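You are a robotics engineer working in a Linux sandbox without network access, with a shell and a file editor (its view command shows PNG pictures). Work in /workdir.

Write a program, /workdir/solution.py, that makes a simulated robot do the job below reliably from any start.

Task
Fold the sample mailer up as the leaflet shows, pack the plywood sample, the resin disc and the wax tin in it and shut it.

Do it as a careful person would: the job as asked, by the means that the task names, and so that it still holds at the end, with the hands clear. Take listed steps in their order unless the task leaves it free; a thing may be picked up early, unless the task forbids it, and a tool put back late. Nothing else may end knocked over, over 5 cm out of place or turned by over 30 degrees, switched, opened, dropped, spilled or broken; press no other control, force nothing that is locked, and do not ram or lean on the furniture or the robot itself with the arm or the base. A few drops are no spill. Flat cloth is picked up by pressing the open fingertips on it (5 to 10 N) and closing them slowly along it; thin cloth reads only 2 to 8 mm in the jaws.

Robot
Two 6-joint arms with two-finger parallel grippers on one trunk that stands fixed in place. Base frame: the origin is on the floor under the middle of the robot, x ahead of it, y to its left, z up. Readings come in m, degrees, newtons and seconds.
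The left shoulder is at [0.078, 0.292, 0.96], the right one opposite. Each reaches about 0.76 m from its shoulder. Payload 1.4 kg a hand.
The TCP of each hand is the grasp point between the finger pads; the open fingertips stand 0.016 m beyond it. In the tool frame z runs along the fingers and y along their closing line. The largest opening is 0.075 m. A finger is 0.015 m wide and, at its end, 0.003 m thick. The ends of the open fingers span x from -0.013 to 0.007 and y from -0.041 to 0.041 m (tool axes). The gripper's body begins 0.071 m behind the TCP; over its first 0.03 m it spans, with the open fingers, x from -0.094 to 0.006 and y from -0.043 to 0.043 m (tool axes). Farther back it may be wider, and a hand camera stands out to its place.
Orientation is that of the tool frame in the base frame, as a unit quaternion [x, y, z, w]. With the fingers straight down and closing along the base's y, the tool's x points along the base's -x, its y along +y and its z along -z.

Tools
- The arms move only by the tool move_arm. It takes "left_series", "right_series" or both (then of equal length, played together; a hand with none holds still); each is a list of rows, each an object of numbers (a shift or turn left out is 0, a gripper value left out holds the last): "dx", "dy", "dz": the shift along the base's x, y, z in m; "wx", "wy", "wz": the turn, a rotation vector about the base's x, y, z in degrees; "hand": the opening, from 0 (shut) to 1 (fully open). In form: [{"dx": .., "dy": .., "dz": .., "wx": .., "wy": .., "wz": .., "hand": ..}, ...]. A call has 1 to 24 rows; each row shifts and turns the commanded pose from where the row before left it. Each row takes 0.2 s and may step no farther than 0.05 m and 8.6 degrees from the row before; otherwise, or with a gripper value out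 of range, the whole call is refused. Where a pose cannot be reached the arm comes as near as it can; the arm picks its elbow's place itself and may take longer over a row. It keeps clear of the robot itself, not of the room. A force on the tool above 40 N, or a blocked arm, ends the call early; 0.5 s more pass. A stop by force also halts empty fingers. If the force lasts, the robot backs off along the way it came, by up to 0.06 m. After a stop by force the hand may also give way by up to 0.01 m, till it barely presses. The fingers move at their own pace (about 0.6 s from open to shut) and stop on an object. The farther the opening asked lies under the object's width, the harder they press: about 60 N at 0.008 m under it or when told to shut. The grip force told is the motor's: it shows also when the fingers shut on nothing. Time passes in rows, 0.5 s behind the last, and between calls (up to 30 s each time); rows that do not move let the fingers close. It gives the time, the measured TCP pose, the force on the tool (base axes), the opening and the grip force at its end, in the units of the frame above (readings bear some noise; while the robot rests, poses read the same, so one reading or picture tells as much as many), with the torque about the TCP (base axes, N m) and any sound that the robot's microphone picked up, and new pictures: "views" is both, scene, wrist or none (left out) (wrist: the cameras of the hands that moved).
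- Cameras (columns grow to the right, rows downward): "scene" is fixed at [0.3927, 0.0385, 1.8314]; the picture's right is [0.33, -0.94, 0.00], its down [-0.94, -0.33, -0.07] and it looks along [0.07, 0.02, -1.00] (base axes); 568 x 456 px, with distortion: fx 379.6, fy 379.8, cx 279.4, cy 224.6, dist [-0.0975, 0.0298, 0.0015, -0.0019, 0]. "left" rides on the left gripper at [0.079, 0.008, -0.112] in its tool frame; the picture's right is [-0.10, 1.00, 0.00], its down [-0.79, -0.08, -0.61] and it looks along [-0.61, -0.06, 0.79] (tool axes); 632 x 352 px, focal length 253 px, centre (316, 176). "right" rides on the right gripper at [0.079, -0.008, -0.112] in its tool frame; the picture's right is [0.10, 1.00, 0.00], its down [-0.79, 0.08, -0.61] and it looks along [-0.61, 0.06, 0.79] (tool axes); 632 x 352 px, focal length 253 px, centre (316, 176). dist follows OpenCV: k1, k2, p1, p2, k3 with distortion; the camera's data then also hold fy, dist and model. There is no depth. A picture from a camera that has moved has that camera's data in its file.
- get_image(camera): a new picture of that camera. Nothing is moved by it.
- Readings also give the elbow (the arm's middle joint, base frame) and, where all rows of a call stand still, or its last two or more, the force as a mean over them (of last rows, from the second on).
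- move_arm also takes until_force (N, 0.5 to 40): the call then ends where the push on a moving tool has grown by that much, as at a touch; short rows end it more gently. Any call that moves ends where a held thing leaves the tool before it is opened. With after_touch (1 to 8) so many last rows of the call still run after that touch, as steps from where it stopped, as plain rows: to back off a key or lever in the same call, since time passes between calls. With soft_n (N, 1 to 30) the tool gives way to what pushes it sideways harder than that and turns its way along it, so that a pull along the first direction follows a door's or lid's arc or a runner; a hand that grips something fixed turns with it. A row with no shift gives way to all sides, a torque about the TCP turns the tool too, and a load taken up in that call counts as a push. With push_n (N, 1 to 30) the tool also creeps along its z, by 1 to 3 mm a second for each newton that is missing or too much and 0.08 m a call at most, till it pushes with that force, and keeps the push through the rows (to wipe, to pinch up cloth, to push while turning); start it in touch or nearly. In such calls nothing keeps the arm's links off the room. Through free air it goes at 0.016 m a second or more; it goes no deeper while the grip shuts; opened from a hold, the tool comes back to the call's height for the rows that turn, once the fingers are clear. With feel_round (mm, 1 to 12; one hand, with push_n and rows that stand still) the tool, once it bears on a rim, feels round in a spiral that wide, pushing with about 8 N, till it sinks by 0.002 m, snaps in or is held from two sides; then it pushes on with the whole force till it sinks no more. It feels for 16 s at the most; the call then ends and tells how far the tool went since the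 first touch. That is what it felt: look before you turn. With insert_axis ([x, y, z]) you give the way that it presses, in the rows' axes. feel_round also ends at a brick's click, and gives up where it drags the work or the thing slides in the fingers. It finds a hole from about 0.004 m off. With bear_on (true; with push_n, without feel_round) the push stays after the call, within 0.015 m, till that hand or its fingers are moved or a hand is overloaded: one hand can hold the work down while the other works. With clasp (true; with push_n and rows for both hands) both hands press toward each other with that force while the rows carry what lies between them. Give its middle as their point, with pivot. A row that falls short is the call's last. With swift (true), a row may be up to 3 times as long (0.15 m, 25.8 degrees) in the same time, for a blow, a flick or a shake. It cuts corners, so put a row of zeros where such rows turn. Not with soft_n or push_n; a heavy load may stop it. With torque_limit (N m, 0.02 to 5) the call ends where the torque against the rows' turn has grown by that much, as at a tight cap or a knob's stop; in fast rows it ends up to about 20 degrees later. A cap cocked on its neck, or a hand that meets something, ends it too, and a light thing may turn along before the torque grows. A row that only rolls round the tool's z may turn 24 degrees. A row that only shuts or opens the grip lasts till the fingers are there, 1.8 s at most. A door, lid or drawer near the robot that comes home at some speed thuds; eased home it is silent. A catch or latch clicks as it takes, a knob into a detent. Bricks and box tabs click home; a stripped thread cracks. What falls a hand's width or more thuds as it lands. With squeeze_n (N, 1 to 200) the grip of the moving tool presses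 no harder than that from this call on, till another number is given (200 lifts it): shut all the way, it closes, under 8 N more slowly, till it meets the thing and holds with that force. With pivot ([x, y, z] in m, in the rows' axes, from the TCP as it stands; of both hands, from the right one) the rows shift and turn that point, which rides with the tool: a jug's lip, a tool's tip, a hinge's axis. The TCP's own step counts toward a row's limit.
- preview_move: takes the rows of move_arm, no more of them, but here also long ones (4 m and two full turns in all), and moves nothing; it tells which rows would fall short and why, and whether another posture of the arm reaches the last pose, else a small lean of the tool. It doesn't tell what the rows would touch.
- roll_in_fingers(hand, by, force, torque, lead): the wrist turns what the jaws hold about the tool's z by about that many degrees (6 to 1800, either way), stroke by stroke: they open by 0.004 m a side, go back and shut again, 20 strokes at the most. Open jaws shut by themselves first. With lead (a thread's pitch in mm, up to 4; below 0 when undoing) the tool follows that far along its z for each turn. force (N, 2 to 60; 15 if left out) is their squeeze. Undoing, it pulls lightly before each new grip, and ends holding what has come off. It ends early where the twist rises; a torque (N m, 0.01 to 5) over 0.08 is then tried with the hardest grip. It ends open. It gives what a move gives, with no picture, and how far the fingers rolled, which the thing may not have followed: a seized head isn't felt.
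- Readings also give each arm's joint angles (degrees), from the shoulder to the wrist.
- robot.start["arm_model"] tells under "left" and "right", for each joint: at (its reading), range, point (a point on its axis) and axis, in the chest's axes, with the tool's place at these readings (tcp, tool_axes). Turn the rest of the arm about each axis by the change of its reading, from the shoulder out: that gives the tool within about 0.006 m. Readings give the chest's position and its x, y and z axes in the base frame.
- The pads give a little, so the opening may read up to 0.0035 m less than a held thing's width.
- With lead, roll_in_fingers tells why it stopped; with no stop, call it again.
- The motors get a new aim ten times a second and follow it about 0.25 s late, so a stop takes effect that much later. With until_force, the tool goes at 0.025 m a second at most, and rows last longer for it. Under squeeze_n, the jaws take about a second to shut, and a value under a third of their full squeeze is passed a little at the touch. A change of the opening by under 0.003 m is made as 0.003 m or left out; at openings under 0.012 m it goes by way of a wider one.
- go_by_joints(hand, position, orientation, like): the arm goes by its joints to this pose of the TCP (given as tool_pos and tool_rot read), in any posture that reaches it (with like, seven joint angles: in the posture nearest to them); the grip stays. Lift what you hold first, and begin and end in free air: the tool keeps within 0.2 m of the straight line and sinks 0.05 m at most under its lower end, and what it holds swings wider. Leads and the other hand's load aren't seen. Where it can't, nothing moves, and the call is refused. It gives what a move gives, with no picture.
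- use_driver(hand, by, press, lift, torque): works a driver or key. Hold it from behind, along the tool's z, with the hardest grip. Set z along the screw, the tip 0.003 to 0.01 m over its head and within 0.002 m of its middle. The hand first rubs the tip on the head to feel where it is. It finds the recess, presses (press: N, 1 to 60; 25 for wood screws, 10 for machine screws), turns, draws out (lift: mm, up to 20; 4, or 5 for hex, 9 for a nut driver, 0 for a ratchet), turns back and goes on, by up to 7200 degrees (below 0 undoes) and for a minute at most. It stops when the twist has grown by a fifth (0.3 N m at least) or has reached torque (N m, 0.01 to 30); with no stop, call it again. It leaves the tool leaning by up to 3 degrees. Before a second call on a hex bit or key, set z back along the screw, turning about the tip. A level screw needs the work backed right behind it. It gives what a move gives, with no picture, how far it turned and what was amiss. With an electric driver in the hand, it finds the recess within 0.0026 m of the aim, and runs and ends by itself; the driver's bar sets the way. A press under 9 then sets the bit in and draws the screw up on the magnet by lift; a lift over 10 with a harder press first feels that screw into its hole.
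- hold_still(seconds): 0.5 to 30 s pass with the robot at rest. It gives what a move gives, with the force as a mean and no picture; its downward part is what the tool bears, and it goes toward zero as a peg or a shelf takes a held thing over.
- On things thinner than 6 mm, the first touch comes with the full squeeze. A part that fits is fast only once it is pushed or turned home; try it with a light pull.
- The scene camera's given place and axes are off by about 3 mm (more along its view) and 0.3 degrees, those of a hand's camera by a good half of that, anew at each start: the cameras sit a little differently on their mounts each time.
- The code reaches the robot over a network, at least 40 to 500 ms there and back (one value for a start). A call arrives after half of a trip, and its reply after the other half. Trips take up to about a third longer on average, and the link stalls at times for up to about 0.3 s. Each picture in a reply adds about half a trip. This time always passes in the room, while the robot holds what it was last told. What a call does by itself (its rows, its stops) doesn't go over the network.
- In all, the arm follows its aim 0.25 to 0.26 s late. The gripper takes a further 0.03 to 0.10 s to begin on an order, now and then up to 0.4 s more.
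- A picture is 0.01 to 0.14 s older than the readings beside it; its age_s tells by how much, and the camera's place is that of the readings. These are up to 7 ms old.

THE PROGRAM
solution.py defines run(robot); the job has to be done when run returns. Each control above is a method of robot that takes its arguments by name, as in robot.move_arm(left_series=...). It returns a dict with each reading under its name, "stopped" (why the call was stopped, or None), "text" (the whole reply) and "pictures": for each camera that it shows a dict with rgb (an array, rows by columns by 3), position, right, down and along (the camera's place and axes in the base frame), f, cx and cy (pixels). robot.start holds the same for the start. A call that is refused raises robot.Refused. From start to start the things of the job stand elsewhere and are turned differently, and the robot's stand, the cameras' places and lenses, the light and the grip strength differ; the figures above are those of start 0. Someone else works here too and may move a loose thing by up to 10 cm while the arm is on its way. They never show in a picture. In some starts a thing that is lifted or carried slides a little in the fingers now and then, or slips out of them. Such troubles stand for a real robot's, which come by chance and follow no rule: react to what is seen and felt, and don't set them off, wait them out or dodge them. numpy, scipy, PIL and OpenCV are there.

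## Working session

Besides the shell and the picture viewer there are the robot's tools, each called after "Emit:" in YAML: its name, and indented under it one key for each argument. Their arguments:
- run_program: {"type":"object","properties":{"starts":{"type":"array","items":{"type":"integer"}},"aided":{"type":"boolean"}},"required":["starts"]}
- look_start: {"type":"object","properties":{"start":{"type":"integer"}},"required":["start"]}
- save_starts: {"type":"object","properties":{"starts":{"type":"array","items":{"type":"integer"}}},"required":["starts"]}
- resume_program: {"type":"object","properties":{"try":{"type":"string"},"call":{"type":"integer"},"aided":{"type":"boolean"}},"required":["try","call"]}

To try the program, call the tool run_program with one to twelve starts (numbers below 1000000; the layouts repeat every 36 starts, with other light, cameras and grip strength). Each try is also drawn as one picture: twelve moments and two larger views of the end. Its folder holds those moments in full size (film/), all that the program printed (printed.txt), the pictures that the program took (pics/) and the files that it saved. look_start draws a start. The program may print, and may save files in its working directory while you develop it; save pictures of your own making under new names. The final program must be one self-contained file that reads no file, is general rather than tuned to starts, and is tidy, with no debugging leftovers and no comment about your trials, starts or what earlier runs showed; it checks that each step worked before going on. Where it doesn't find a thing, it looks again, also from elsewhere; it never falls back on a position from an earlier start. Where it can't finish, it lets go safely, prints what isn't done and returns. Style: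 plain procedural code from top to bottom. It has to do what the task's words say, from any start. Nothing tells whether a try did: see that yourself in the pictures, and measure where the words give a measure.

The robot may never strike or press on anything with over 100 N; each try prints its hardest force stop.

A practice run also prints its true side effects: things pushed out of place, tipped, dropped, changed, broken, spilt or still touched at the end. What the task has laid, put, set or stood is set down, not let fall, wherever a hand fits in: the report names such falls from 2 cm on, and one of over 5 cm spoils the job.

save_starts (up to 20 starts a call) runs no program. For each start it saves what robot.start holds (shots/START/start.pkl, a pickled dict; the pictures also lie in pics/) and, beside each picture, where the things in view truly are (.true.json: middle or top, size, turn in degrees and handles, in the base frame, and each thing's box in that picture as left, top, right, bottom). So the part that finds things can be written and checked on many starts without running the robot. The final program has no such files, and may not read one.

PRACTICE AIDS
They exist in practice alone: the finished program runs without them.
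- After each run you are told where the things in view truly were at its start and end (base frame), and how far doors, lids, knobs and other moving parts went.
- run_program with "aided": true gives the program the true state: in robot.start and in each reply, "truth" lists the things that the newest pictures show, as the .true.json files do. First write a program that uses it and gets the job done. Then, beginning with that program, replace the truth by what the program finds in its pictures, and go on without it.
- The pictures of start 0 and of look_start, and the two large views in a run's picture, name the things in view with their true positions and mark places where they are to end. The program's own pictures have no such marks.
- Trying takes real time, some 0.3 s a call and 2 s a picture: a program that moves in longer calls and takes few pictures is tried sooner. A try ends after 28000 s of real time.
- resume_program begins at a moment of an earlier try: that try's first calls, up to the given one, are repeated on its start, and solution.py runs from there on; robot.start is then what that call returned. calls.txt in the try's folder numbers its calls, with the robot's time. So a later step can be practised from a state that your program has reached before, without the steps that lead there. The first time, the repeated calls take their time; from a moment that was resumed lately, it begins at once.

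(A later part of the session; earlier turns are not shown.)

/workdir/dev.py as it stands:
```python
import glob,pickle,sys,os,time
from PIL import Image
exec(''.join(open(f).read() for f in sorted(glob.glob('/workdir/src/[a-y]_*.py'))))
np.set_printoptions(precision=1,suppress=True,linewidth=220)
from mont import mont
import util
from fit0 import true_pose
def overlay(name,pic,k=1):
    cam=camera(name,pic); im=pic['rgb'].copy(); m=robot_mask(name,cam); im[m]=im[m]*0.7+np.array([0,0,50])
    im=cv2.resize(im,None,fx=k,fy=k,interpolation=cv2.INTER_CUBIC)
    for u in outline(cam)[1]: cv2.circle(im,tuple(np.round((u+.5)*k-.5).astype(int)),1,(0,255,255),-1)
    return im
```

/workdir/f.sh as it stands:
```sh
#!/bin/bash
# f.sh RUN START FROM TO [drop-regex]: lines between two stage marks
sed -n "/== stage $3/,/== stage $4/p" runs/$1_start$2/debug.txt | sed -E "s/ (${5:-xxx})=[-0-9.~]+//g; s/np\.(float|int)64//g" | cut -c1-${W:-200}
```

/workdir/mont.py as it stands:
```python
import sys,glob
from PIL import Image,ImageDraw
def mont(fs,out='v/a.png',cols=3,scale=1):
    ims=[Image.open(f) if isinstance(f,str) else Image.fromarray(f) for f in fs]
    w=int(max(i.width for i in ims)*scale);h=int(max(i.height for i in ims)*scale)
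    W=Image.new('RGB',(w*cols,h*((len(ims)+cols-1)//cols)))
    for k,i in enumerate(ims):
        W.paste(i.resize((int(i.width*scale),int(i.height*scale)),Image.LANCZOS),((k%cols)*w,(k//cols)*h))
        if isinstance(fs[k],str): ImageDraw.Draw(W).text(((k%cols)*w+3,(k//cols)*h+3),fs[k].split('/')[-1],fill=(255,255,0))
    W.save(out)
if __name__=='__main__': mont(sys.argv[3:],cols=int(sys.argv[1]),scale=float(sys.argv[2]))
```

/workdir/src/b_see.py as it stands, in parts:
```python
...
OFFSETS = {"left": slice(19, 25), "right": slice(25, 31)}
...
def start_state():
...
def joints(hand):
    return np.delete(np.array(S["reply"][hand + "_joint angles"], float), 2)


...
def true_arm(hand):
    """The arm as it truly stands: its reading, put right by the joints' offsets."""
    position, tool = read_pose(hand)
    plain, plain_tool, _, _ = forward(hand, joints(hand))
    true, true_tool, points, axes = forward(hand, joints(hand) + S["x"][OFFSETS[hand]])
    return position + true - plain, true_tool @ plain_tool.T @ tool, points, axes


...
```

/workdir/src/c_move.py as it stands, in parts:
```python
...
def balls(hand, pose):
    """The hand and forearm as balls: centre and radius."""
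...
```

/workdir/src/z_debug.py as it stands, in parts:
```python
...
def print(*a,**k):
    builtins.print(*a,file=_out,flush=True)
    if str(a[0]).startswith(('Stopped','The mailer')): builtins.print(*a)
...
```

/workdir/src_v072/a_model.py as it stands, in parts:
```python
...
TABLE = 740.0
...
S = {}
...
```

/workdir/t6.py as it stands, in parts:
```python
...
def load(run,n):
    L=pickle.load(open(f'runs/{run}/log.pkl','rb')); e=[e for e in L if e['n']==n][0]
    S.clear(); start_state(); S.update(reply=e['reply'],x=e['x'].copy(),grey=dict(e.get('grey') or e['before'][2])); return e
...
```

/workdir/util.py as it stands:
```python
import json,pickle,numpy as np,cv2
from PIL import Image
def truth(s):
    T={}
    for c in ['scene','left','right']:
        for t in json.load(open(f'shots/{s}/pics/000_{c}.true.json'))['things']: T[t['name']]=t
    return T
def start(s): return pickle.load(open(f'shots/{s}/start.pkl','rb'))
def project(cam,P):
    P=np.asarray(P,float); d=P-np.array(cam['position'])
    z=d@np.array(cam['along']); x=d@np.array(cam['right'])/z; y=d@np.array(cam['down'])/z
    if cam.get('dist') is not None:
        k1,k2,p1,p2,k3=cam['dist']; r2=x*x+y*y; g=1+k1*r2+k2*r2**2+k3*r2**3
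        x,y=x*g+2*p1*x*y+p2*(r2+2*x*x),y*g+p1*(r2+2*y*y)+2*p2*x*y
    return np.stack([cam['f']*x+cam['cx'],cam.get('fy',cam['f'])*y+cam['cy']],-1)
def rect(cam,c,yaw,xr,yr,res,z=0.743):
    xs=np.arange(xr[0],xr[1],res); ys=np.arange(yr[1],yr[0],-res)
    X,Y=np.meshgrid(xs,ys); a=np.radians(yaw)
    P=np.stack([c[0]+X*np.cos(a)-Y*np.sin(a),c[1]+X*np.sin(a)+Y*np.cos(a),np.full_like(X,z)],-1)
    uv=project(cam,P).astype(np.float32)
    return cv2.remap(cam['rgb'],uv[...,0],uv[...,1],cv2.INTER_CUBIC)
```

```bash
cd /workdir && cat src/h_shut.py; cat d25.py; grep -n "TROUBLE" -B22 runs/072_start57/debug.txt | cut -c1-190 | head -60
```

```text
# ---------------------------------------------------------------- shutting

SHUT_HEIGHT = 63.0


def fold_wing(hand):
    """Sweeps a wing forward with one finger, till the jaws can pinch it against the lid."""
    tool = held(180, 55, 0)
    r, shift = panel_frames(folds())["lid"]
    _, lid, z = r @ [0, 151, CARD / 2] + shift

    def front_pad(x, y):
        return at(hand, (x, lid + y, z), tool, max(0, 14 - y), 1)

    go(hand, at(hand, (175, 20, 130), held(160, 50, 0)), at(hand, (160, lid + 30, z), held(165, 55, 0)),
       front_pad(124, 30))
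    say('behind', hand, finger=1)
    follow(hand, [front_pad(*place) for place in ((124, -5), (122, -20), (114, -31), (101, -37), (86, -39), (70, -36),
                                                  (60, -28))])
    go(hand, at(hand, (58, lid - 4, z), tool, 42))
    go(hand, at(hand, (58, lid - 4, z), tool, 13))
    wait(3)
    say('pinched', hand)
    go(hand, at(hand, (58, lid - 4, z), tool, 42))
    go(hand, front_pad(62, -54))
    go(hand, front_pad(115, -54), at(hand, (170, 5, 130), held(160, 50, 0), 68),
       at(hand, (190, -50, 115), held(130, 20, 0), 54))
    expect({hand + " wing": 94}, 8)
    expect({"lid": folds()["lid"]}, 5)


def on_lid(panel, y, lid, flap, x=0.0, depth=0.0):
    """Where a point of the lid or the flap is at these angles; depth counts from the outer face inward."""
    r, shift = panel_frames({"back": np.interp(lid, [-6, 0, 9], [85, 89, 91]), "lid": lid, "flap": flap})[panel]
    return r @ [x, y, depth] + shift


def bend_flap(hand):
    """Grips the flap by its corner and turns it forward, while the lid is kept from coming along."""
    def grip(lid, flap, opening=0.0, out=0.0):
        tip = on_lid("flap", 219 + 0.5 * out, lid, flap, 58 + 0.87 * out, CARD / 2)
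        return at(hand, tip, turn([lid + flap - 2, 0, 0]) @ held(180, 58, 0), opening)

    lid, flap = folds()["lid"], folds()["flap"]
    go(hand, at(hand, (150, 20, 190), held(165, 50, 0), 40), grip(lid, flap, 40, 50), grip(lid, flap, 40))
    go(hand, grip(lid, flap))
    say('flap gripped', hand)
    follow(hand, [grip(*angles) for angles in ((-3, 20), (-7, 42), (-11, 62), (-14, 82)) if angles[1] > flap])
    wait(3)
    say('flap bent', hand)
    go(hand, grip(-12, 64), grip(-4, 48))
    go(hand, grip(-4, 48, 24))
    go(hand, grip(-4, 48, 24, 60))
    expect({"lid": -3, "flap": 47}, 6)


def over_lid(pitch):
    return turn([pitch, 0, 0]) @ held(180, 10, 0)


def on_top(hand, lid, pitch, opening):
    """The pose with the rear finger on the lid, at this angle of the lid."""
    return at(hand, on_lid("lid", 166, lid, 90, 22), over_lid(pitch), opening, -1)


def tuck_flap(hand):
    """Pinches the flap's crease, and brings the lid down with the flap led in behind the front wall.

    Where the lid is blocked, the hand goes back the way it came, and the result is False."""
    def pinch(lid, flap, pitch, slack, gap=0.0):
        spot = np.interp(lid, [62, 70], [35, 26])
        opening = min(52, spot * sin(flap) / cos(lid - pitch) + 2 + slack) if flap > 90 else 52
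        return at(hand, on_lid("flap", 194.3 + spot, lid, flap, 22, -gap), over_lid(pitch), opening, 1)

    for _ in range(3):
        before, above = S["x"][POSE].copy(), shifted(pinch(folds()["lid"], folds()["flap"], 14, 0, 14), [0, 0, 22])
        go(hand, at(hand, (120, 60, 215), held(170, 35, -45), 52), above)
        may_have_slid(2, 1)
        look("scene", *HANDS)
        say('above flap'); est()
        if abs(S["x"][POSE] - before).max() < 10:
            break
    lid, flap = folds()["lid"], folds()["flap"]
    way = [pinch(*values) for values in (
        (lid, flap, 14, 0, 14), (lid, flap, 12, 0), (4, 62, 10, 0), (8, 82, 8, 0), (10, 100, 6, 12), (11, 114, 5, 7),
        (13, 126, 5, 0), (24, 126, 12, 0), (35, 126, 19, 0), (45, 126, 25, 0), (54, 126, 30, 0), (62, 124, 33, 0),
        (70, 118, 25, 0))]
    go(hand, way[0])
    if not follow(hand, way[1:], speed=80):
        reached = np.argmin([np.linalg.norm(pose[0] - true_arm(hand)[0]) for pose in way])
        if reached < len(way) - 2:
            go(hand, *way[reached::-1], above, speed=80)
            say('blocked', hand)
            return False
    go(hand, on_top(hand, 78, 15, 35), speed=80)
    say('in', hand)
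    return True


def press_lid(hand):
    """Presses the lid down; True if it goes right home."""
    go(hand, on_top(hand, 82, 0, 50), on_top(hand, 88, 0, 50), speed=60)
    say('down', hand)
    for force in (15, 26):
        press(hand, force, 4)
        height = tip_of(hand, -1)[2]
        say('pressed', hand, finger=-1)
        if height < SHUT_HEIGHT:
            break
    wait(3)
    let_go(hand, 50)
    return height < SHUT_HEIGHT


def fold_wings_and_flap():
    beside = ((165, -40, 130), held(160, 30, 0), 30)
    for holder, worker in (HANDS[::-1], HANDS):
        stand_by(left=beside, right=beside)
        grip_front(holder)
        may_have_slid(4, 1.5)
        look(worker)
        for _ in range(3):
            fold_wing(worker)
            if check(worker + " wing", worker) > 85:
                break
        else:
            raise Trouble(f"the {worker} wing does not stay in")
        free_front(holder)
    for _ in range(3):
        stand_by(left=beside, right=beside)
        grip_front("left")
        bend_flap("right")
        free_front("left")
        go("left", at("left", (190, -40, 130), held(150, 30, 0), 60))
        if check("flap", *HANDS, slid=4) > 32:
            return
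    raise Trouble("the flap does not stay bent")


def shut_box():
    for _ in range(3):
        if folds()["lid"] > 62:
            travel("right", shifted(on_top("right", 82, 0, 50), [0, 0, 45]), 130)
        tucked = folds()["lid"] > 62 or tuck_flap("right")
        home = tucked and press_lid("right")
        expect({"lid": 91 if home else 73 if tucked else 8, "flap": 102 if tucked and not home else 88}, 4)
        expect({"back": 91}, 1)
        move(200, **{hand: way_to(hand, at(hand, (190, -20, 130), held(160, 30, 0), 60), 130) for hand in HANDS})
        may_have_slid(6, 3)
        shares = look("scene", *HANDS,
                      guesses=[{"lid": lid, "flap": flap} for lid in range(0, 81, 10) for flap in (45, 75)])
        say(f'shut {np.array(shares) * 100}'); est()
        if shares[0] < 0.5:
            raise Trouble("the mailer does not look as it should")
        if home and folds()["lid"] > 82 and min(shares) > 0.8:
            return
    raise Trouble("the lid does not stay shut")
# d25.py RUN HAND A B : joints, force, text
import sys,pickle
exec(open('/workdir/dev.py').read())
run,hand,a,b=sys.argv[1],sys.argv[2],int(sys.argv[3]),int(sys.argv[4])
start_state()
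for n,sent,r,x in pickle.load(open(f'/workdir/runs/{run}/moves.pkl','rb')):
    if a<=n<=b:
        S.update(x=x,reply=r,sent=sent)
        print(n,tip_of(hand),'aim',local(hand,aimed(hand)),'q',joints(hand),'F',np.array(r[hand+'_force']),x[:3],[t[:200] for t in r['text'].split('\n') if t and not t.startswith(('left_','right_','time','chest','stops so'))])
115-#556 701s/1191 free R [231.5 -20.4  43.9] F[ 0.  -0.4  2.2] o60 front=88.5 back=87.9 lid=0.7 LFE=89.4 LBE=89.4 LO=89.5 LT=94.0 LI=85.3 RFE=94.1 RT=0.6 RI=0.5 M[402.  11. 741.] -95 t0
116-   est  [399.4  19.7 -93.7] front=87~1 back=88~0 LFE=90~2 LBE=90~2 LW=15~1 LO=89~0 LT=90~2 LI=90~2 RFE=93~6 RBE=87~1
117-#565 710s/1207 push 26 touch 0.9 level 3.8 R [215.5 -21.7   3.4] F[-4.3 -8.7  9.5] o60 front=88.5 back=88.0 LFE=89.4 LBE=89.4 LO=89.5 LT=94.0 LI=85.3 RFE=94.1 RBE=87.1 RT=0.4 M[402.  11.
118-#567 714s/1213 up R [177.6 -19.6  62.6] F[-0.8 -1.6 -0.8] o60 front=88.5 back=88.0 LFE=89.4 LBE=89.4 LO=89.5 LT=94.0 LI=85.3 RFE=94.1 RBE=87.1 RW=-1.3 RO=0.3 RT=0.5 M[402.  10. 741.] -95
119-#569 715s/1217 free R [233.2 -22.1  45.5] F[ 0.3 -0.2  2.6] o60 front=88.5 back=88.0 lid=0.9 LFE=89.4 LBE=89.4 LW=15.7 LO=89.5 LT=94.0 LI=85.3 RO=0.3 RT=0.5 RI=0.4 M[402.  10. 741.] -95 
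120-   est  [399.6  19.4 -93.8] front=87~1 back=88~0 LFE=90~2 LBE=90~2 LW=15~1 LO=89~0 LT=90~2 LI=90~2 RFE=93~6 RBE=87~1
121-#578 724s/1235 push 28 touch 1.3 level 3.9 R [221.1 -21.1   6. ] F[ -2.8 -11.6   7.7] o59 front=88.5 back=88.1 LFE=89.4 LBE=89.4 LO=89.5 LT=94.0 LI=85.3 RFE=94.1 RBE=87.1 RT=-0.4 RI=0.4 
122-#580 728s/1242 up R [179.9 -20.4  62. ] F[ 1.4 -0.2 -0.6] o60 front=88.5 back=88.1 LFE=89.4 LBE=89.4 LO=89.5 LT=94.0 LI=85.3 RFE=94.1 RW=-1.3 RI=0.4 M[403.  10. 741.] -95 t0
123-#582 730s/1245 free R [233.6 -20.8  45.1] F[-1.8  0.4  2.9] o60 front=88.5 back=88.1 lid=1.0 LFE=89.4 LBE=89.4 LW=15.5 LO=89.5 LT=94.0 LI=85.3 RI=0.4 M[403.  10. 741.] -95 t0
124-   est  [400.8  18.6 -94. ] front=87~1 back=88~0 LFE=90~2 LBE=90~2 LW=15~1 LO=89~0 LT=90~2 LI=90~2 RFE=93~6 RBE=87~1
125-#591 739s/1262 push 28 touch 1.3 level 5.1 R [220.8 -21.7   5.7] F[ -1.5 -10.7   6.8] o59 front=88.6 back=88.2 LFE=89.4 LBE=89.4 LO=89.5 LT=94.0 LI=85.3 RFE=94.0 RBE=87.1 RT=-0.4 RI=0.4 
126-#593 743s/1268 up R [178.2 -19.   62.3] F[ 1.2  0.3 -0.4] o60 front=88.6 back=88.2 LFE=89.4 LBE=89.4 LO=89.5 LT=94.0 LI=85.3 RFE=94.0 RW=-1.3 RI=0.4 M[404.  10. 741.] -95 t0
127-#595 744s/1272 free R [232.6 -19.7  44.1] F[-0.4  0.5  2.7] o60 front=88.6 back=88.2 lid=1.1 LFE=89.4 LBE=89.4 LW=15.6 LO=89.5 LT=94.0 LI=85.3 RI=0.4 M[404.  10. 741.] -95 t0
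128-   est  [401.3  18.2 -94.1] front=87~1 back=88~0 LFE=90~2 LBE=90~2 LW=15~1 LO=89~0 LT=90~2 LI=90~2 RFE=93~6 RBE=87~1
129-#604 754s/1289 push 30 touch 1.1 level 3.1 R [220.3 -16.    5.8] F[ -3.7 -11.4   9.3] o59 front=88.6 back=88.3 LFE=89.4 LBE=89.4 LO=89.5 LT=94.0 LI=85.3 RFE=94.0 RBE=87.1 M[404.   9. 741
130-#606 758s/1295 up R [176.3 -18.9  61.6] F[-1.3 -0.6  1.3] o60 front=88.6 back=88.3 LFE=89.4 LBE=89.4 LO=89.5 LT=94.0 LI=85.3 RFE=94.0 RBE=87.1 RW=-1.3 M[404.   9. 741.] -95 t0
131-#608 759s/1299 free R [233.1 -19.3  43.9] F[0.1 1.6 2. ] o60 front=88.6 back=88.3 lid=1.1 LFE=89.4 LBE=89.4 LW=15.6 LO=89.5 LT=94.0 LI=85.3 M[404.   9. 741.] -95 t0
132-   est  [402.1  17.8 -94.3] front=87~1 back=88~0 LFE=90~2 LBE=90~2 LW=15~1 LO=89~0 LT=90~2 LI=90~2 RFE=93~6 RBE=87~1
133-#617 768s/1315 push 32 touch 1.5 level 5.5 R [220.5 -21.6   6.3] F[ -3.  -10.6   7. ] o59 front=88.6 back=88.3 LFE=89.4 LBE=89.4 LO=89.5 LT=94.0 LI=85.3 RFE=94.0 RBE=87.1 RT=-0.4 RI=0.4 
134-#619 772s/1321 up R [177.6 -18.5  61.8] F[ 1.  -0.1 -2.6] o60 front=88.6 back=88.3 LFE=89.4 LBE=89.4 LO=89.5 LT=94.0 LI=85.3 RFE=94.0 RBE=87.1 RW=-1.2 RT=0.3 M[405.   9. 741.] -96 t0
135-#621 774s/1325 free R [233.  -19.1  44.6] F[0.2 0.5 1.8] o60 front=88.6 back=88.3 lid=1.1 LFE=89.4 LBE=89.4 LW=15.6 LO=89.5 LT=94.0 LI=85.3 RT=0.3 RI=0.4 M[405.   9. 741.] -96 t0
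136-   est  [402.4  17.7 -94.4] front=87~1 back=88~0 LFE=90~2 LBE=90~2 LW=15~1 LO=89~0 LT=90~2 LI=90~2 RFE=93~6 RBE=87~1
137:    TROUBLE the right top does not come up
```

```bash
cd /workdir && sed -n '105,114p;137,160p' runs/072_start57/debug.txt | sed -E "s/ (front|back|lid|L[A-Z]+|R[FB]E|RW)=[-0-9.~]+//g" | cut -c1-190; python3 d25.py 072_start57 right 570 581 | cut -c1-230; grep -c "push " runs/07[02]_start*/debug.txt | tr '\n' ' '
```

```text
   !! 512 ['heard: click']
#512 dragged 17 fr=83.4 bk=81.1 O=90.4 T=84.4 I=96.1 tab x=91.85 z=0.73 open 9.5 grip 21 F[-10.9   5.5  28.7] tip [93.9 -1.3 23.9]
#519 dragged 17 fr=88.4 bk=88.3 O=90.4 T=94.0 I=86.5 tab x=91.85 z=-0.42 open 9.5 grip 16 F[-9.2  3.5 24. ] tip [94.1  1.7 14.2]
#521 open fr=88.4 bk=88.1 O=89.5 T=93.9 I=85.3 tab x=90.48 z=-0.30 open 30.4 grip 0 F[-0.2 -0.3 -1.4] tip [91.5 -2.5 18.3]
#527 670s/1137 locked ['left'] RT=0.9 M[399.  12. 741.] -94 t0
   est  [397.   19.9 -92.7]
#541 684s/1161 side RT=0.9 M[401.  12. 741.] -95 t0
   est  [398.8  20.3 -93.3]
#552 696s/1181 push 24 touch 1.5 level 2.6 R [216.1 -21.7   2.9] F[-2.6 -8.8  8.7] o60 RT=0.3 M[401.  11. 741.] -95 t0
#554 699s/1187 up R [178.5 -19.6  62.5] F[ 1.  -0.4 -0.6] o60 RT=0.6 RI=0.5 M[402.  11. 741.] -95 t0
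    TROUBLE the right top does not come up
#640 799s/1363 side RT=0.3 RI=0.3 M[406.  11. 741.] -96 t0
   est  [404.5  19.9 -94.5]
#652 811s/1385 push 24 touch 1.0 level 3.9 R [216.2 -22.3   2.8] F[ -6.8 -10.8  15.2] o60 RT=0.8 RI=1.9 M[407.  10. 741.] -96 t0
#654 815s/1392 up R [183.7 -22.3  63.3] F[-0.1 -3.1  0.2] o60 RO=12.4 RT=35.2 RI=16.2 M[407.  10. 741.] -96 t0
#656 816s/1395 free R [230.  -19.8  45.4] F[ 1.3 -0.2  1.6] o60 RT=14.1 RI=3.3 M[407.  10. 741.] -96 t0
   est  [405.1  19.2 -95.1] RT=16~3 RI=2~3
#660 825s/1409 over R [112.7 -21.2  17.1] F[-0.9 -2.8  3.7] o70 RT=155.0 RI=12.0 M[408.  10. 741.] -96 t0
#664 828s/1417 side RT=88.8 RI=5.3 M[408.   9. 741.] -96 t0
   est  [406.7  18.7 -95.3] RT=89~4 RI=4~4
#666 834s/1426 gripped R [157.8 -16.4  36.2] F[-0.3  0.3  0.2] o2 RT=85.4 RI=4.3 M[408.   9. 741.] -96 t0
#668 838s/1434 raised R [111.4 -15.4  90.6] F[-1.  -3.1 -1.9] o2 RO=70.2 RT=28.9 RI=-0.5 M[410.   8. 741.] -96 t0
#674 844s/1446 side RT=54.8 RI=2.4 M[410.   8. 741.] -96 t0
   est  [408.1  16.9 -94.7] RO=37~1 RT=61~4 RI=-6~5
#675 847s/1449 before R [149.2 -18.6  15.1] F[-0.6 -0.4  4.1] o54 RO=53.8 RT=100.6 RI=5.9 M[410.   8. 741.] -96 t0
#686 squeezed fr=88.8 bk=87.4 O=90.1 T=67.1 I=112.9 tab x=91.84 z=2.77 open 8.4 grip 59 F[3.1 2.5 1.9] tip [93.5  0.8 11.6]
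   !! 691 ['heard: click']
#693 dragged 17 fr=89.0 bk=87.6 O=90.4 T=94.1 I=86.4 tab x=91.85 z=-0.44 open 9.5 grip 13 F[-6.7 -2.6 18.1] tip [95.2  3.4 14.1]
#700 dragged 17 fr=89.2 bk=87.8 O=90.4 T=94.0 I=86.4 tab x=91.74 z=-0.43 open 9.5 grip 15 F[-7.6 -0.5 22. ] tip [95.9  2.7 14.5]
#702 open fr=89.3 bk=87.8 O=89.5 T=94.1 I=85.2 tab x=90.58 z=-0.32 open 30.4 grip 0 F[ 0.   0.6 -2.3] tip [92.1 -0.  18.4]
#708 883s/1514 locked ['left', 'right'] RO=89.5 RT=94.1 RI=85.2 M[412.   7. 741.] -97 t0
   est  [410.5  16.3 -95.1] RO=89~1 RT=90~2 RI=90~2
   checkpoint 708
    == stage 6
570 [199.2 -21.2   7.9] aim [196.2 -20.    8.1] q [ 19.9  21.3 138.8  -4.1  94.4  22.3] F [ 0.3 -1.1  2.3] [399.6  19.4 -93.8] ["right joints allow a turn about the tool's z of: [100.0, -150.0]"]
571 [199.2 -21.4   5.6] aim [196.2 -20.    6.2] q [ 19.9  21.9 138.8  -4.5  94.4  22.3] F [-0.9 -0.3  0.3] [399.6  19.4 -93.8] ["right joints allow a turn about the tool's z of: [100.0, -150.0]"]
572 [199.  -21.3   4.6] aim [196.2 -20.    3.8] q [ 20.   22.2 138.8  -4.7  94.5  22.4] F [-3.8 -1.2  7.5] [399.6  19.4 -93.8] ["right joints allow a turn about the tool's z of: [100.0, -150.0]"]
573 [199.3 -21.4   4.2] aim [196.2 -20.    2.8] q [ 20.   22.2 138.8  -4.8  94.6  22.4] F [-4.6 -0.9 12.5] [399.6  19.4 -93.8] ["right joints allow a turn about the tool's z of: [100.0, -150.0]"]
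574 [198.6 -21.5   4.5] aim [194.2 -20.    4.4] q [ 20.2  22.2 138.7  -4.7  94.8  22.5] F [-3.2 -1.8  7.8] [399.6  19.4 -93.8] ["right joints allow a turn about the tool's z of: [100.0, -150.0]"]
575 [196.6 -21.6   3.1] aim [184.2 -20.    4.6] q [ 21.9  23.  137.4  -3.   97.4  23.3] F [-4.2 -3.6  5.6] [399.6  19.4 -93.8] ["right joints allow a turn about the tool's z of: [90.0, -150.0]"]
576 [195.1 -22.1   3. ] aim [176.2 -20.    4.3] q [ 23.2  23.4 136.3  -1.5  99.4  23.9] F [-2.8 -8.6 14. ] [399.6  19.4 -93.8] ["right joints allow a turn about the tool's z of: [90.0, -150.0]"]
577 [194.2 -22.3   4.3] aim [166.2 -20.    5.7] q [ 24.7  23.7 135.3   0.3 101.9  24.8] F [ -4.1 -11.   13.2] [399.6  19.4 -93.8] ["right joints allow a turn about the tool's z of: [90.0, -150.0]"]
578 [191.6 -20.6   5.1] aim [161.2 -20.    6.9] q [ 25.6  24.1 134.3   1.3 103.4  25.5] F [ -2.8 -11.6   7.7] [399.6  19.4 -93.8] ["right joints allow a turn about the tool's z of: [90.0, -150.0]"]
579 [150.6 -20.   65.1] aim [145.2 -20.   66.4] q [ 28.2  14.9 128.5  13.6  98.3  29.7] F [ 0.3 -0.1 -2.4] [399.6  19.4 -93.8] ["right joints allow a turn about the tool's z of: [90.0, -150.0]"]
580 [150.2 -20.5  64.9] aim [145.2 -20.   66.4] q [ 28.2  15.  128.5  13.6  98.1  29.6] F [ 1.4 -0.2 -0.6] [399.6  19.4 -93.8] []
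581 [204.6 -20.2  48.1] aim [201.2 -20.   48.1] q [ 18.9  12.7 136.9   6.2  94.   21.5] F [-1.8  0.4  2.9] [399.6  19.4 -93.8] ["right joints allow a turn about the tool's z of: [100.0, -150.0]"]
runs/070_start22/debug.txt:6 runs/070_start23/debug.txt:6 runs/070_start25/debug.txt:5 runs/070_start26/debug.txt:5 runs/070_start28/debug.txt:6 runs/070_start29/debug.txt:5 runs/070_start31/debug.txt:5 runs/070_start32/debug.txt:6 runs/070_start42/debug.txt:5 runs/070_start53/debug.txt:5 runs/070_start63/debug.txt:4 runs/070_start71/debug.txt:0 runs/072_start107/debug.txt:7 runs/072_start33/debug.txt:2 runs/072_start34/debug.txt:8 runs/072_start36/debug.txt:5 runs/072_start45/debug.txt:3 runs/072_start47/debug.txt:6 runs/072_start48/debug.txt:5 runs/072_start52/debug.txt:6 runs/072_start54/debug.txt:4 runs/072_start56/debug.txt:6 runs/072_start57/debug.txt:11 runs/072_start89/debug.txt:6 
```

```bash
cd /workdir && python3 d25.py 072_start52 left 188 196 | cut -c1-260; python3 d25.py 072_start52 right 190 195 | cut -c1-260;  python3 d25.py 072_start52 left 213 219 | cut -c1-260; ./f.sh 072 52 1 2 | head -40
```

```text
188 [117.5 164.2  45.9] aim [117.  166.   47.3] q [19.7 54.8 64.7 36.5 92.4 21.4] F [ 2.  -0.7  0. ] [388.9   4.5 -93.2] ["right joints allow a turn about the tool's z of: [150.0, -90.0]"]
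189 [117.5 164.2  45.9] aim [117.  166.   47.3] q [19.7 54.8 64.7 36.5 92.4 21.4] F [ 2.6 -1.2 -0.5] [388.9   4.5 -93.2] ["right joints allow a turn about the tool's z of: [150.0, -90.0]"]
190 [117.5 164.2  45.9] aim [117.  166.   47.3] q [19.7 54.8 64.7 36.5 92.4 21.4] F [ 2.4 -0.9 -0.8] [388.9   4.5 -93.2] ["right joints allow a turn about the tool's z of: [150.0, -90.0]"]
191 [117.5 164.2  45.9] aim [117.  166.   47.3] q [19.7 54.8 64.7 36.5 92.4 21.4] F [ 2.9 -1.4 -0.8] [388.9   4.5 -93.2] ["right joints allow a turn about the tool's z of: [150.0, -90.0]"]
193 [145.2 166.5   9.1] aim [146. 165.   5.] q [ 1.1 74.7 51.4 37.7 37.5 18.9] F [-7.3 -1.   4.4] [389.4   4.1 -93.3] ["left joints allow a turn about the tool's z of: [140.0, -100.0]", 'the left forearm leant on something, up to 9 N']
194 [ 90.7 163.3   2.8] aim [ 89. 165.   5.] q [ 7.2 73.  56.7 27.7 40.3 28.5] F [-0.4  1.1 -2. ] [389.4   4.1 -93.3] ["left joints allow a turn about the tool's z of: [150.0, -90.0]"]
195 [ 83.   14.8 197.8] aim [ 80.   11.8 203.3] q [ 10.3  19.  105.4  29.   42.7  32.7] F [ 6.6  2.3 -1.6] [389.4   4.1 -93.3] ["left joints allow a turn about the tool's z of: [160.0, -80.0]"]
196 [ 82.5  14.4 197.8] aim [ 80.   11.8 203.3] q [ 10.4  19.  105.4  29.   42.7  32.7] F [ 3.4  1.5 -0.5] [389.4   4.1 -93.3] []
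190 [ -9.  -59.7   2.7] aim [-10.  -59.   -3.9] q [ 52.4  40.6 102.7  20.4  90.3 -29.4] F [-4.2 -3.4 16.8] [388.9   4.5 -93.2] ["right joints allow a turn about the tool's z of: [150.0, -90.0]"]
191 [ -8.9 -59.7   2.3] aim [-10.  -59.   -4.9] q [ 52.4  40.7 102.7  20.3  90.4 -29.4] F [-5.6 -3.6 20.1] [388.9   4.5 -93.2] ["right joints allow a turn about the tool's z of: [150.0, -90.0]"]
193 [ -9.3 -60.1   2.3] aim [-10.4 -59.5  -4.9] q [ 52.4  40.7 102.7  20.3  90.5 -29.4] F [-4.6 -2.  19.5] [389.4   4.1 -93.3] ["left joints allow a turn about the tool's z of: [140.0, -100.0]", 'the left forearm leant on something, up to 9 N']
194 [ -9.2 -60.2   2.3] aim [-10.4 -59.5  -4.9] q [ 52.4  40.7 102.7  20.4  90.5 -29.4] F [-3.8 -1.8 19.6] [389.4   4.1 -93.3] ["left joints allow a turn about the tool's z of: [150.0, -90.0]"]
195 [ -9.  -59.5   2.5] aim [-10.4 -59.5  -4.9] q [ 52.4  40.7 102.6  20.3  90.8 -29.4] F [-4.6 -2.  20.1] [389.4   4.1 -93.3] ["left joints allow a turn about the tool's z of: [160.0, -80.0]"]
213 [190.7  85.7 119.6] aim [191.5  86.5 120.2] q [ 2.5 44.4 71.3 55.7 61.2 10.9] F [ 0.2 -0.3 -0.3] [390.8   2.9 -93.8] ["right joints allow a turn about the tool's z of: [170.0, -70.0]"]
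214 [190.7  85.7 119.6] aim [191.5  86.5 120.2] q [ 2.5 44.4 71.3 55.7 61.2 10.9] F [-0.4  1.   0. ] [390.8   2.9 -93.8] ["right joints allow a turn about the tool's z of: [170.0, -70.0]"]
216 [146.3 167.5   9.1] aim [146. 165.   5.] q [ 1.3 80.5 39.  45.3 37.7 17.2] F [-7.7 -0.5  5.5] [396.7   6.2 -94.6] ["left joints allow a turn about the tool's z of: [140.0, -100.0]", 'the left forearm leant on something, up to 5 N']
217 [ 91.6 164.5   2.2] aim [ 89. 165.   5.] q [ 7.1 77.8 46.7 34.1 39.7 26.5] F [11.5  1.4 -5.5] [396.7   6.2 -94.6] ["left joints allow a turn about the tool's z of: [150.0, -90.0]", 'the left forearm leant on something, up to 5 N']
218 [ 85.2  59.5 112.4] aim [ 80.   52.7 118.3] q [ 9.1 38.  96.6 20.3 42.4 29.1] F [ 7.   1.1 -1.8] [396.7   6.2 -94.6] ["left joints allow a turn about the tool's z of: [150.0, -90.0]"]
219 [ 84.9  59.2 112.4] aim [ 80.   52.7 118.3] q [ 9.1 38.1 96.7 20.3 42.3 29.1] F [ 4.   2.4 -1.1] [396.7   6.2 -94.6] []
    == stage 1
#160 196s/301 push 22 touch -0.5 level -3.0 L [127.  164.4   1. ] F[-5.6  8.1  3.9] o60 LW=1.7 RBE=0.3 RW=0.3 M[397.   1. 742.] -93 t0
#162 200s/306 up L [103.4 163.5  33.7] F[ 0.5  0.2 -1. ] o60 LW=13.4 RBE=0.3 RW=0.3 M[397.   1. 742.] -93 t0
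#164 201s/311 free L [147.8 162.1  43.2] F[-1.8  0.8 -0.1] o60 LW=13.4 RBE=0.3 RW=0.3 M[397.   1. 742.] -93 t0
   est  [389.6   4.1 -93.2] LW=11~1
#177 215s/330 push 23 touch -0.8 level -3.2 L [126.3 162.8   1. ] F[-5.   7.5  6.4] o60 LW=14.8 RBE=0.3 RW=0.3 M[397.   1. 742.] -93 t0
#179 219s/335 up L [109.1 163.9  32.6] F[ 0.3  1.8 -0.9] o60 LW=54.9 RBE=0.3 RW=0.3 M[397.   1. 742.] -93 t0
#181 220s/338 free L [147.8 163.5  43.7] F[ 9.2 -3.5 -3.5] o60 LW=27.7 RBE=0.3 RW=0.3 M[397.   1. 742.] -93 t0
   est  [390.    4.3 -93.3] LW=26~1
   !! 193 ['the left forearm leant on something, up to 9 N']
#194 237s/366 wedged L [ 90.7 163.3   2.8] F[-0.4  1.1 -2. ] o0 LW=51.3 M[397.   1. 742.] -93 t0
#196 245s/380 lifted L [ 82.5  14.4 197.8] F[ 3.4  1.5 -0.5] o0 front=69.7 back=7.8 lid=3.8 LW=28.3 LO=2.9 RBE=0.3 RO=2.9 M[367.   1. 785.] -94 t70
#203 252s/398 check front front=29.0 LW=28.0 LO=0.5 RBE=0.3 RO=0.5 M[399.  -1. 742.] -94 t0
   est  [390.5   2.  -94.1] front=28~1 LW=27~1
   !! 216 ['the left forearm leant on something, up to 5 N']
   !! 217 ['the left forearm leant on something, up to 5 N']
#217 270s/423 wedged L [ 91.6 164.5   2.2] F[11.5  1.4 -5.5] o0 front=29.2 LW=51.1 RBE=0.3 RW=0.3 RO=0.3 M[408.   5. 741.] -94 t0
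#219 277s/435 lifted L [ 84.9  59.2 112.4] F[ 4.   2.4 -1.1] o0 front=29.2 back=88.0 lid=6.3 LW=29.4 RBE=0.3 RW=0.3 RO=0.6 M[412.   4. 741.] -97 t0
#226 283s/448 check back front=29.2 back=44.1 lid=1.0 LW=28.3 RBE=0.3 RW=0.3 RO=0.6 M[411.   4. 741.] -97 t0
   est  [403.    6.8 -96.7] front=28~1 back=44~0 LW=30~1
   checkpoint 226
    == stage 2
```

```bash
cd /workdir && cat > d26.py <<'E'
import sys,pickle
exec(open('/workdir/dev.py').read())
run,hand=sys.argv[1],sys.argv[2]; ns=list(map(int,sys.argv[3:]))
start_state()
for n,sent,r,x in pickle.load(open(f'/workdir/runs/{run}/moves.pkl','rb')):
    if n in ns:
        S.update(x=x,reply=r,sent=sent)
        p,t,pts,ax=true_arm(hand)
        print(n,'offsets',x[OFFSETS[hand]],'q',joints(hand)); print(np.c_[pts-[0,0,TABLE],ax]); print(balls(hand,(p,t,0))[6:13]-[0,0,TABLE,0])
E
python3 d26.py 072_start52 left 193 216; grep -h "leant" runs/0[67]*_start*/debug.txt | wc -l; grep "leant" runs/0[67]*_start*/debug.txt | cut -c1-150 | head -30; grep -n "parked\|true " runs/072_start52/debug.txt | head -8 | cut -c1-220; ls runs/072_start52 runs/072_start52/film
```

```text
193 offsets [-0.   0.8 -0.1  1.7 -0.9 -4.8] q [ 1.1 74.7 51.4 37.7 37.5 18.9]
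[[ 60.  300.  179.    0.    0.   -1. ]
 [ 80.  299.6 220.    0.    1.    0. ]
 [335.5 294.9 286.2   0.    1.   -0. ]
 [567.6 290.5 187.6   0.    1.   -0. ]
 [585.3 290.2 115.8   1.   -0.    0.2]
 [589.8 262.   95.5  -0.1   0.8   0.6]]
[[590.2 261.2  94.5  40. ]
 [517.5 247.8  88.5  18. ]
 [470.5 237.7  83.7  22. ]
 [585.6 290.4 115.5  45. ]
 [576.8 290.6 151.5  45. ]
 [643.9 289.4 129.8  36. ]
 [568.  290.7 187.4  45. ]]
216 offsets [-0.   0.8 -0.2  1.9 -0.9 -4.8] q [ 1.3 80.5 39.  45.3 37.7 17.2]
[[ 60.  300.  179.    0.    0.   -1. ]
 [ 80.  299.6 220.    0.    1.    0. ]
 [340.9 293.7 260.    0.    1.   -0. ]
 [582.9 288.2 189.1   0.    1.   -0. ]
 [599.2 287.9 116.9   1.   -0.    0.2]
 [603.2 259.7  96.5  -0.1   0.8   0.6]]
[[603.5 259.2  95.3  40. ]
 [530.6 247.2  88.9  18. ]
 [483.5 238.   83.7  22. ]
 [599.3 288.3 116.5  45. ]
 [591.2 288.5 152.6  45. ]
 [657.8 287.1 129.8  36. ]
 [583.  288.7 188.7  45. ]]
26
runs/065_start11/debug.txt:   !! 171 ['the right forearm leant on something, up to 4 N']
runs/065_start16/debug.txt:   !! 228 ['the right forearm leant on something, up to 4 N']
runs/065_start16/debug.txt:   !! 229 ['the right forearm leant on something, up to 4 N']
runs/065_start27/debug.txt:   !! 222 ['the right forearm leant on something, up to 4 N']
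runs/065_start9/debug.txt:   !! 170 ['the right forearm leant on something, up to 4 N']
runs/067_start15/debug.txt:   !! 168 ['the right forearm leant on something, up to 7 N']
runs/067_start15/debug.txt:   !! 169 ['the right forearm leant on something, up to 5 N']
runs/067_start21/debug.txt:   !! 208 ['the right forearm leant on something, up to 4 N']
runs/067_start27/debug.txt:   !! 266 ['the right forearm leant on something, up to 6 N']
runs/067_start27/debug.txt:   !! 267 ['the right forearm leant on something, up to 5 N']
runs/067_start30/debug.txt:   !! 185 ['the right forearm leant on something, up to 5 N']
runs/067_start30/debug.txt:   !! 186 ['the right forearm leant on something, up to 5 N']
runs/067_start30/debug.txt:   !! 187 ['the right forearm leant on something, up to 4 N']
runs/069_start38/debug.txt:   !! 251 ['the right forearm leant on something, up to 5 N']
runs/069_start38/debug.txt:   !! 252 ['the right forearm leant on something, up to 4 N']
runs/069_start46/debug.txt:   !! 203 ['the right forearm leant on something, up to 5 N']
runs/069_start46/debug.txt:   !! 204 ['the right forearm leant on something, up to 4 N']
runs/070_start26/debug.txt:   !! 166 ['the right forearm leant on something, up to 4 N']
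runs/070_start26/debug.txt:   !! 167 ['the right forearm leant on something, up to 4 N']
runs/070_start28/debug.txt:   !! 209 ['the right forearm leant on something, up to 6 N']
runs/070_start28/debug.txt:   !! 210 ['the right forearm leant on something, up to 5 N']
runs/070_start28/debug.txt:   !! 211 ['the right forearm leant on something, up to 4 N']
runs/070_start53/debug.txt:   !! 244 ['the right forearm leant on something, up to 5 N']
runs/072_start52/debug.txt:   !! 193 ['the left forearm leant on something, up to 9 N']
runs/072_start52/debug.txt:   !! 216 ['the left forearm leant on something, up to 5 N']
runs/072_start52/debug.txt:   !! 217 ['the left forearm leant on something, up to 5 N']
5:   true ply [ 381. -150.  749.] y10 t0 res [ 481. -192.  748.] y172 t0 wax [302. 326. 749.] y-68 t0 | est ply [ 379. -155.   10.] res [ 478. -193.    0.] wax [299. 324.   0.]
8:#34 36s/62 parked wax tin [330 410  90] L [-250.3 -234.    59.5] F[ 2.   1.7 -0.8] o68  M[340.  67. 741.] 134 t0
11:#48 57s/93 parked plywood sample [ 380 -410   90] R [-369.1  301.8   60.1] F[ 3.1 -1.1 -2.4] o66  M[340.  67. 741.] 134 t0
14:#63 78s/118 parked resin disc [ 510 -410   90] R [-459.8  208.9   58.9] F[ 2.  -0.3 -2.1] o64  M[340.  67. 741.] 134 t0
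22:   true ply [ 382. -405.  749.] y-89 t0 res [ 509. -407.  748.] y144 t0 wax [331. 406. 749.] y-51 t0 | est ply [ 380. -410.   90.] res [ 510. -410.   90.] wax [330. 410.  90.]
137:   true ply [ 386. -162.  778.] y-96 t1 res [ 509. -407.  748.] y144 t0 | est ply [ 379. -404.  -89.] res [ 510. -410.   90.] wax [330. 410.  90.]
141:   true ply [423. -35. 752.] y-97 t0 res [ 509. -407.  748.] y144 t0 | est ply [ 379. -404.  -89.] res [ 510. -410.   90.] wax [330. 410.  90.]
145:   true ply [423. -35. 752.] y-97 t0 res [ 388. -164.  777.] y92 t1 wax [331. 406. 749.] y-51 t0 | est res [ 503. -410.    0.] wax [330. 410.  90.]
runs/072_start52:
calls.txt
debug.txt
film
film.png
log.pkl
moves.pkl
pics
printed.txt
solution.py
state_130.pkl
state_226.pkl
state_300.pkl
state_343.pkl
state_385.pkl
state_603.pkl
state_700.pkl
state_790.pkl
state_821.pkl

runs/072_start52/film:
00_0s.png
01_83s.png
02_145s.png
03_288s.png
04_417s.png
05_495s.png
06_641s.png
07_717s.png
08_818s.png
09_942s.png
10_988s.png
11_1065s.png
```

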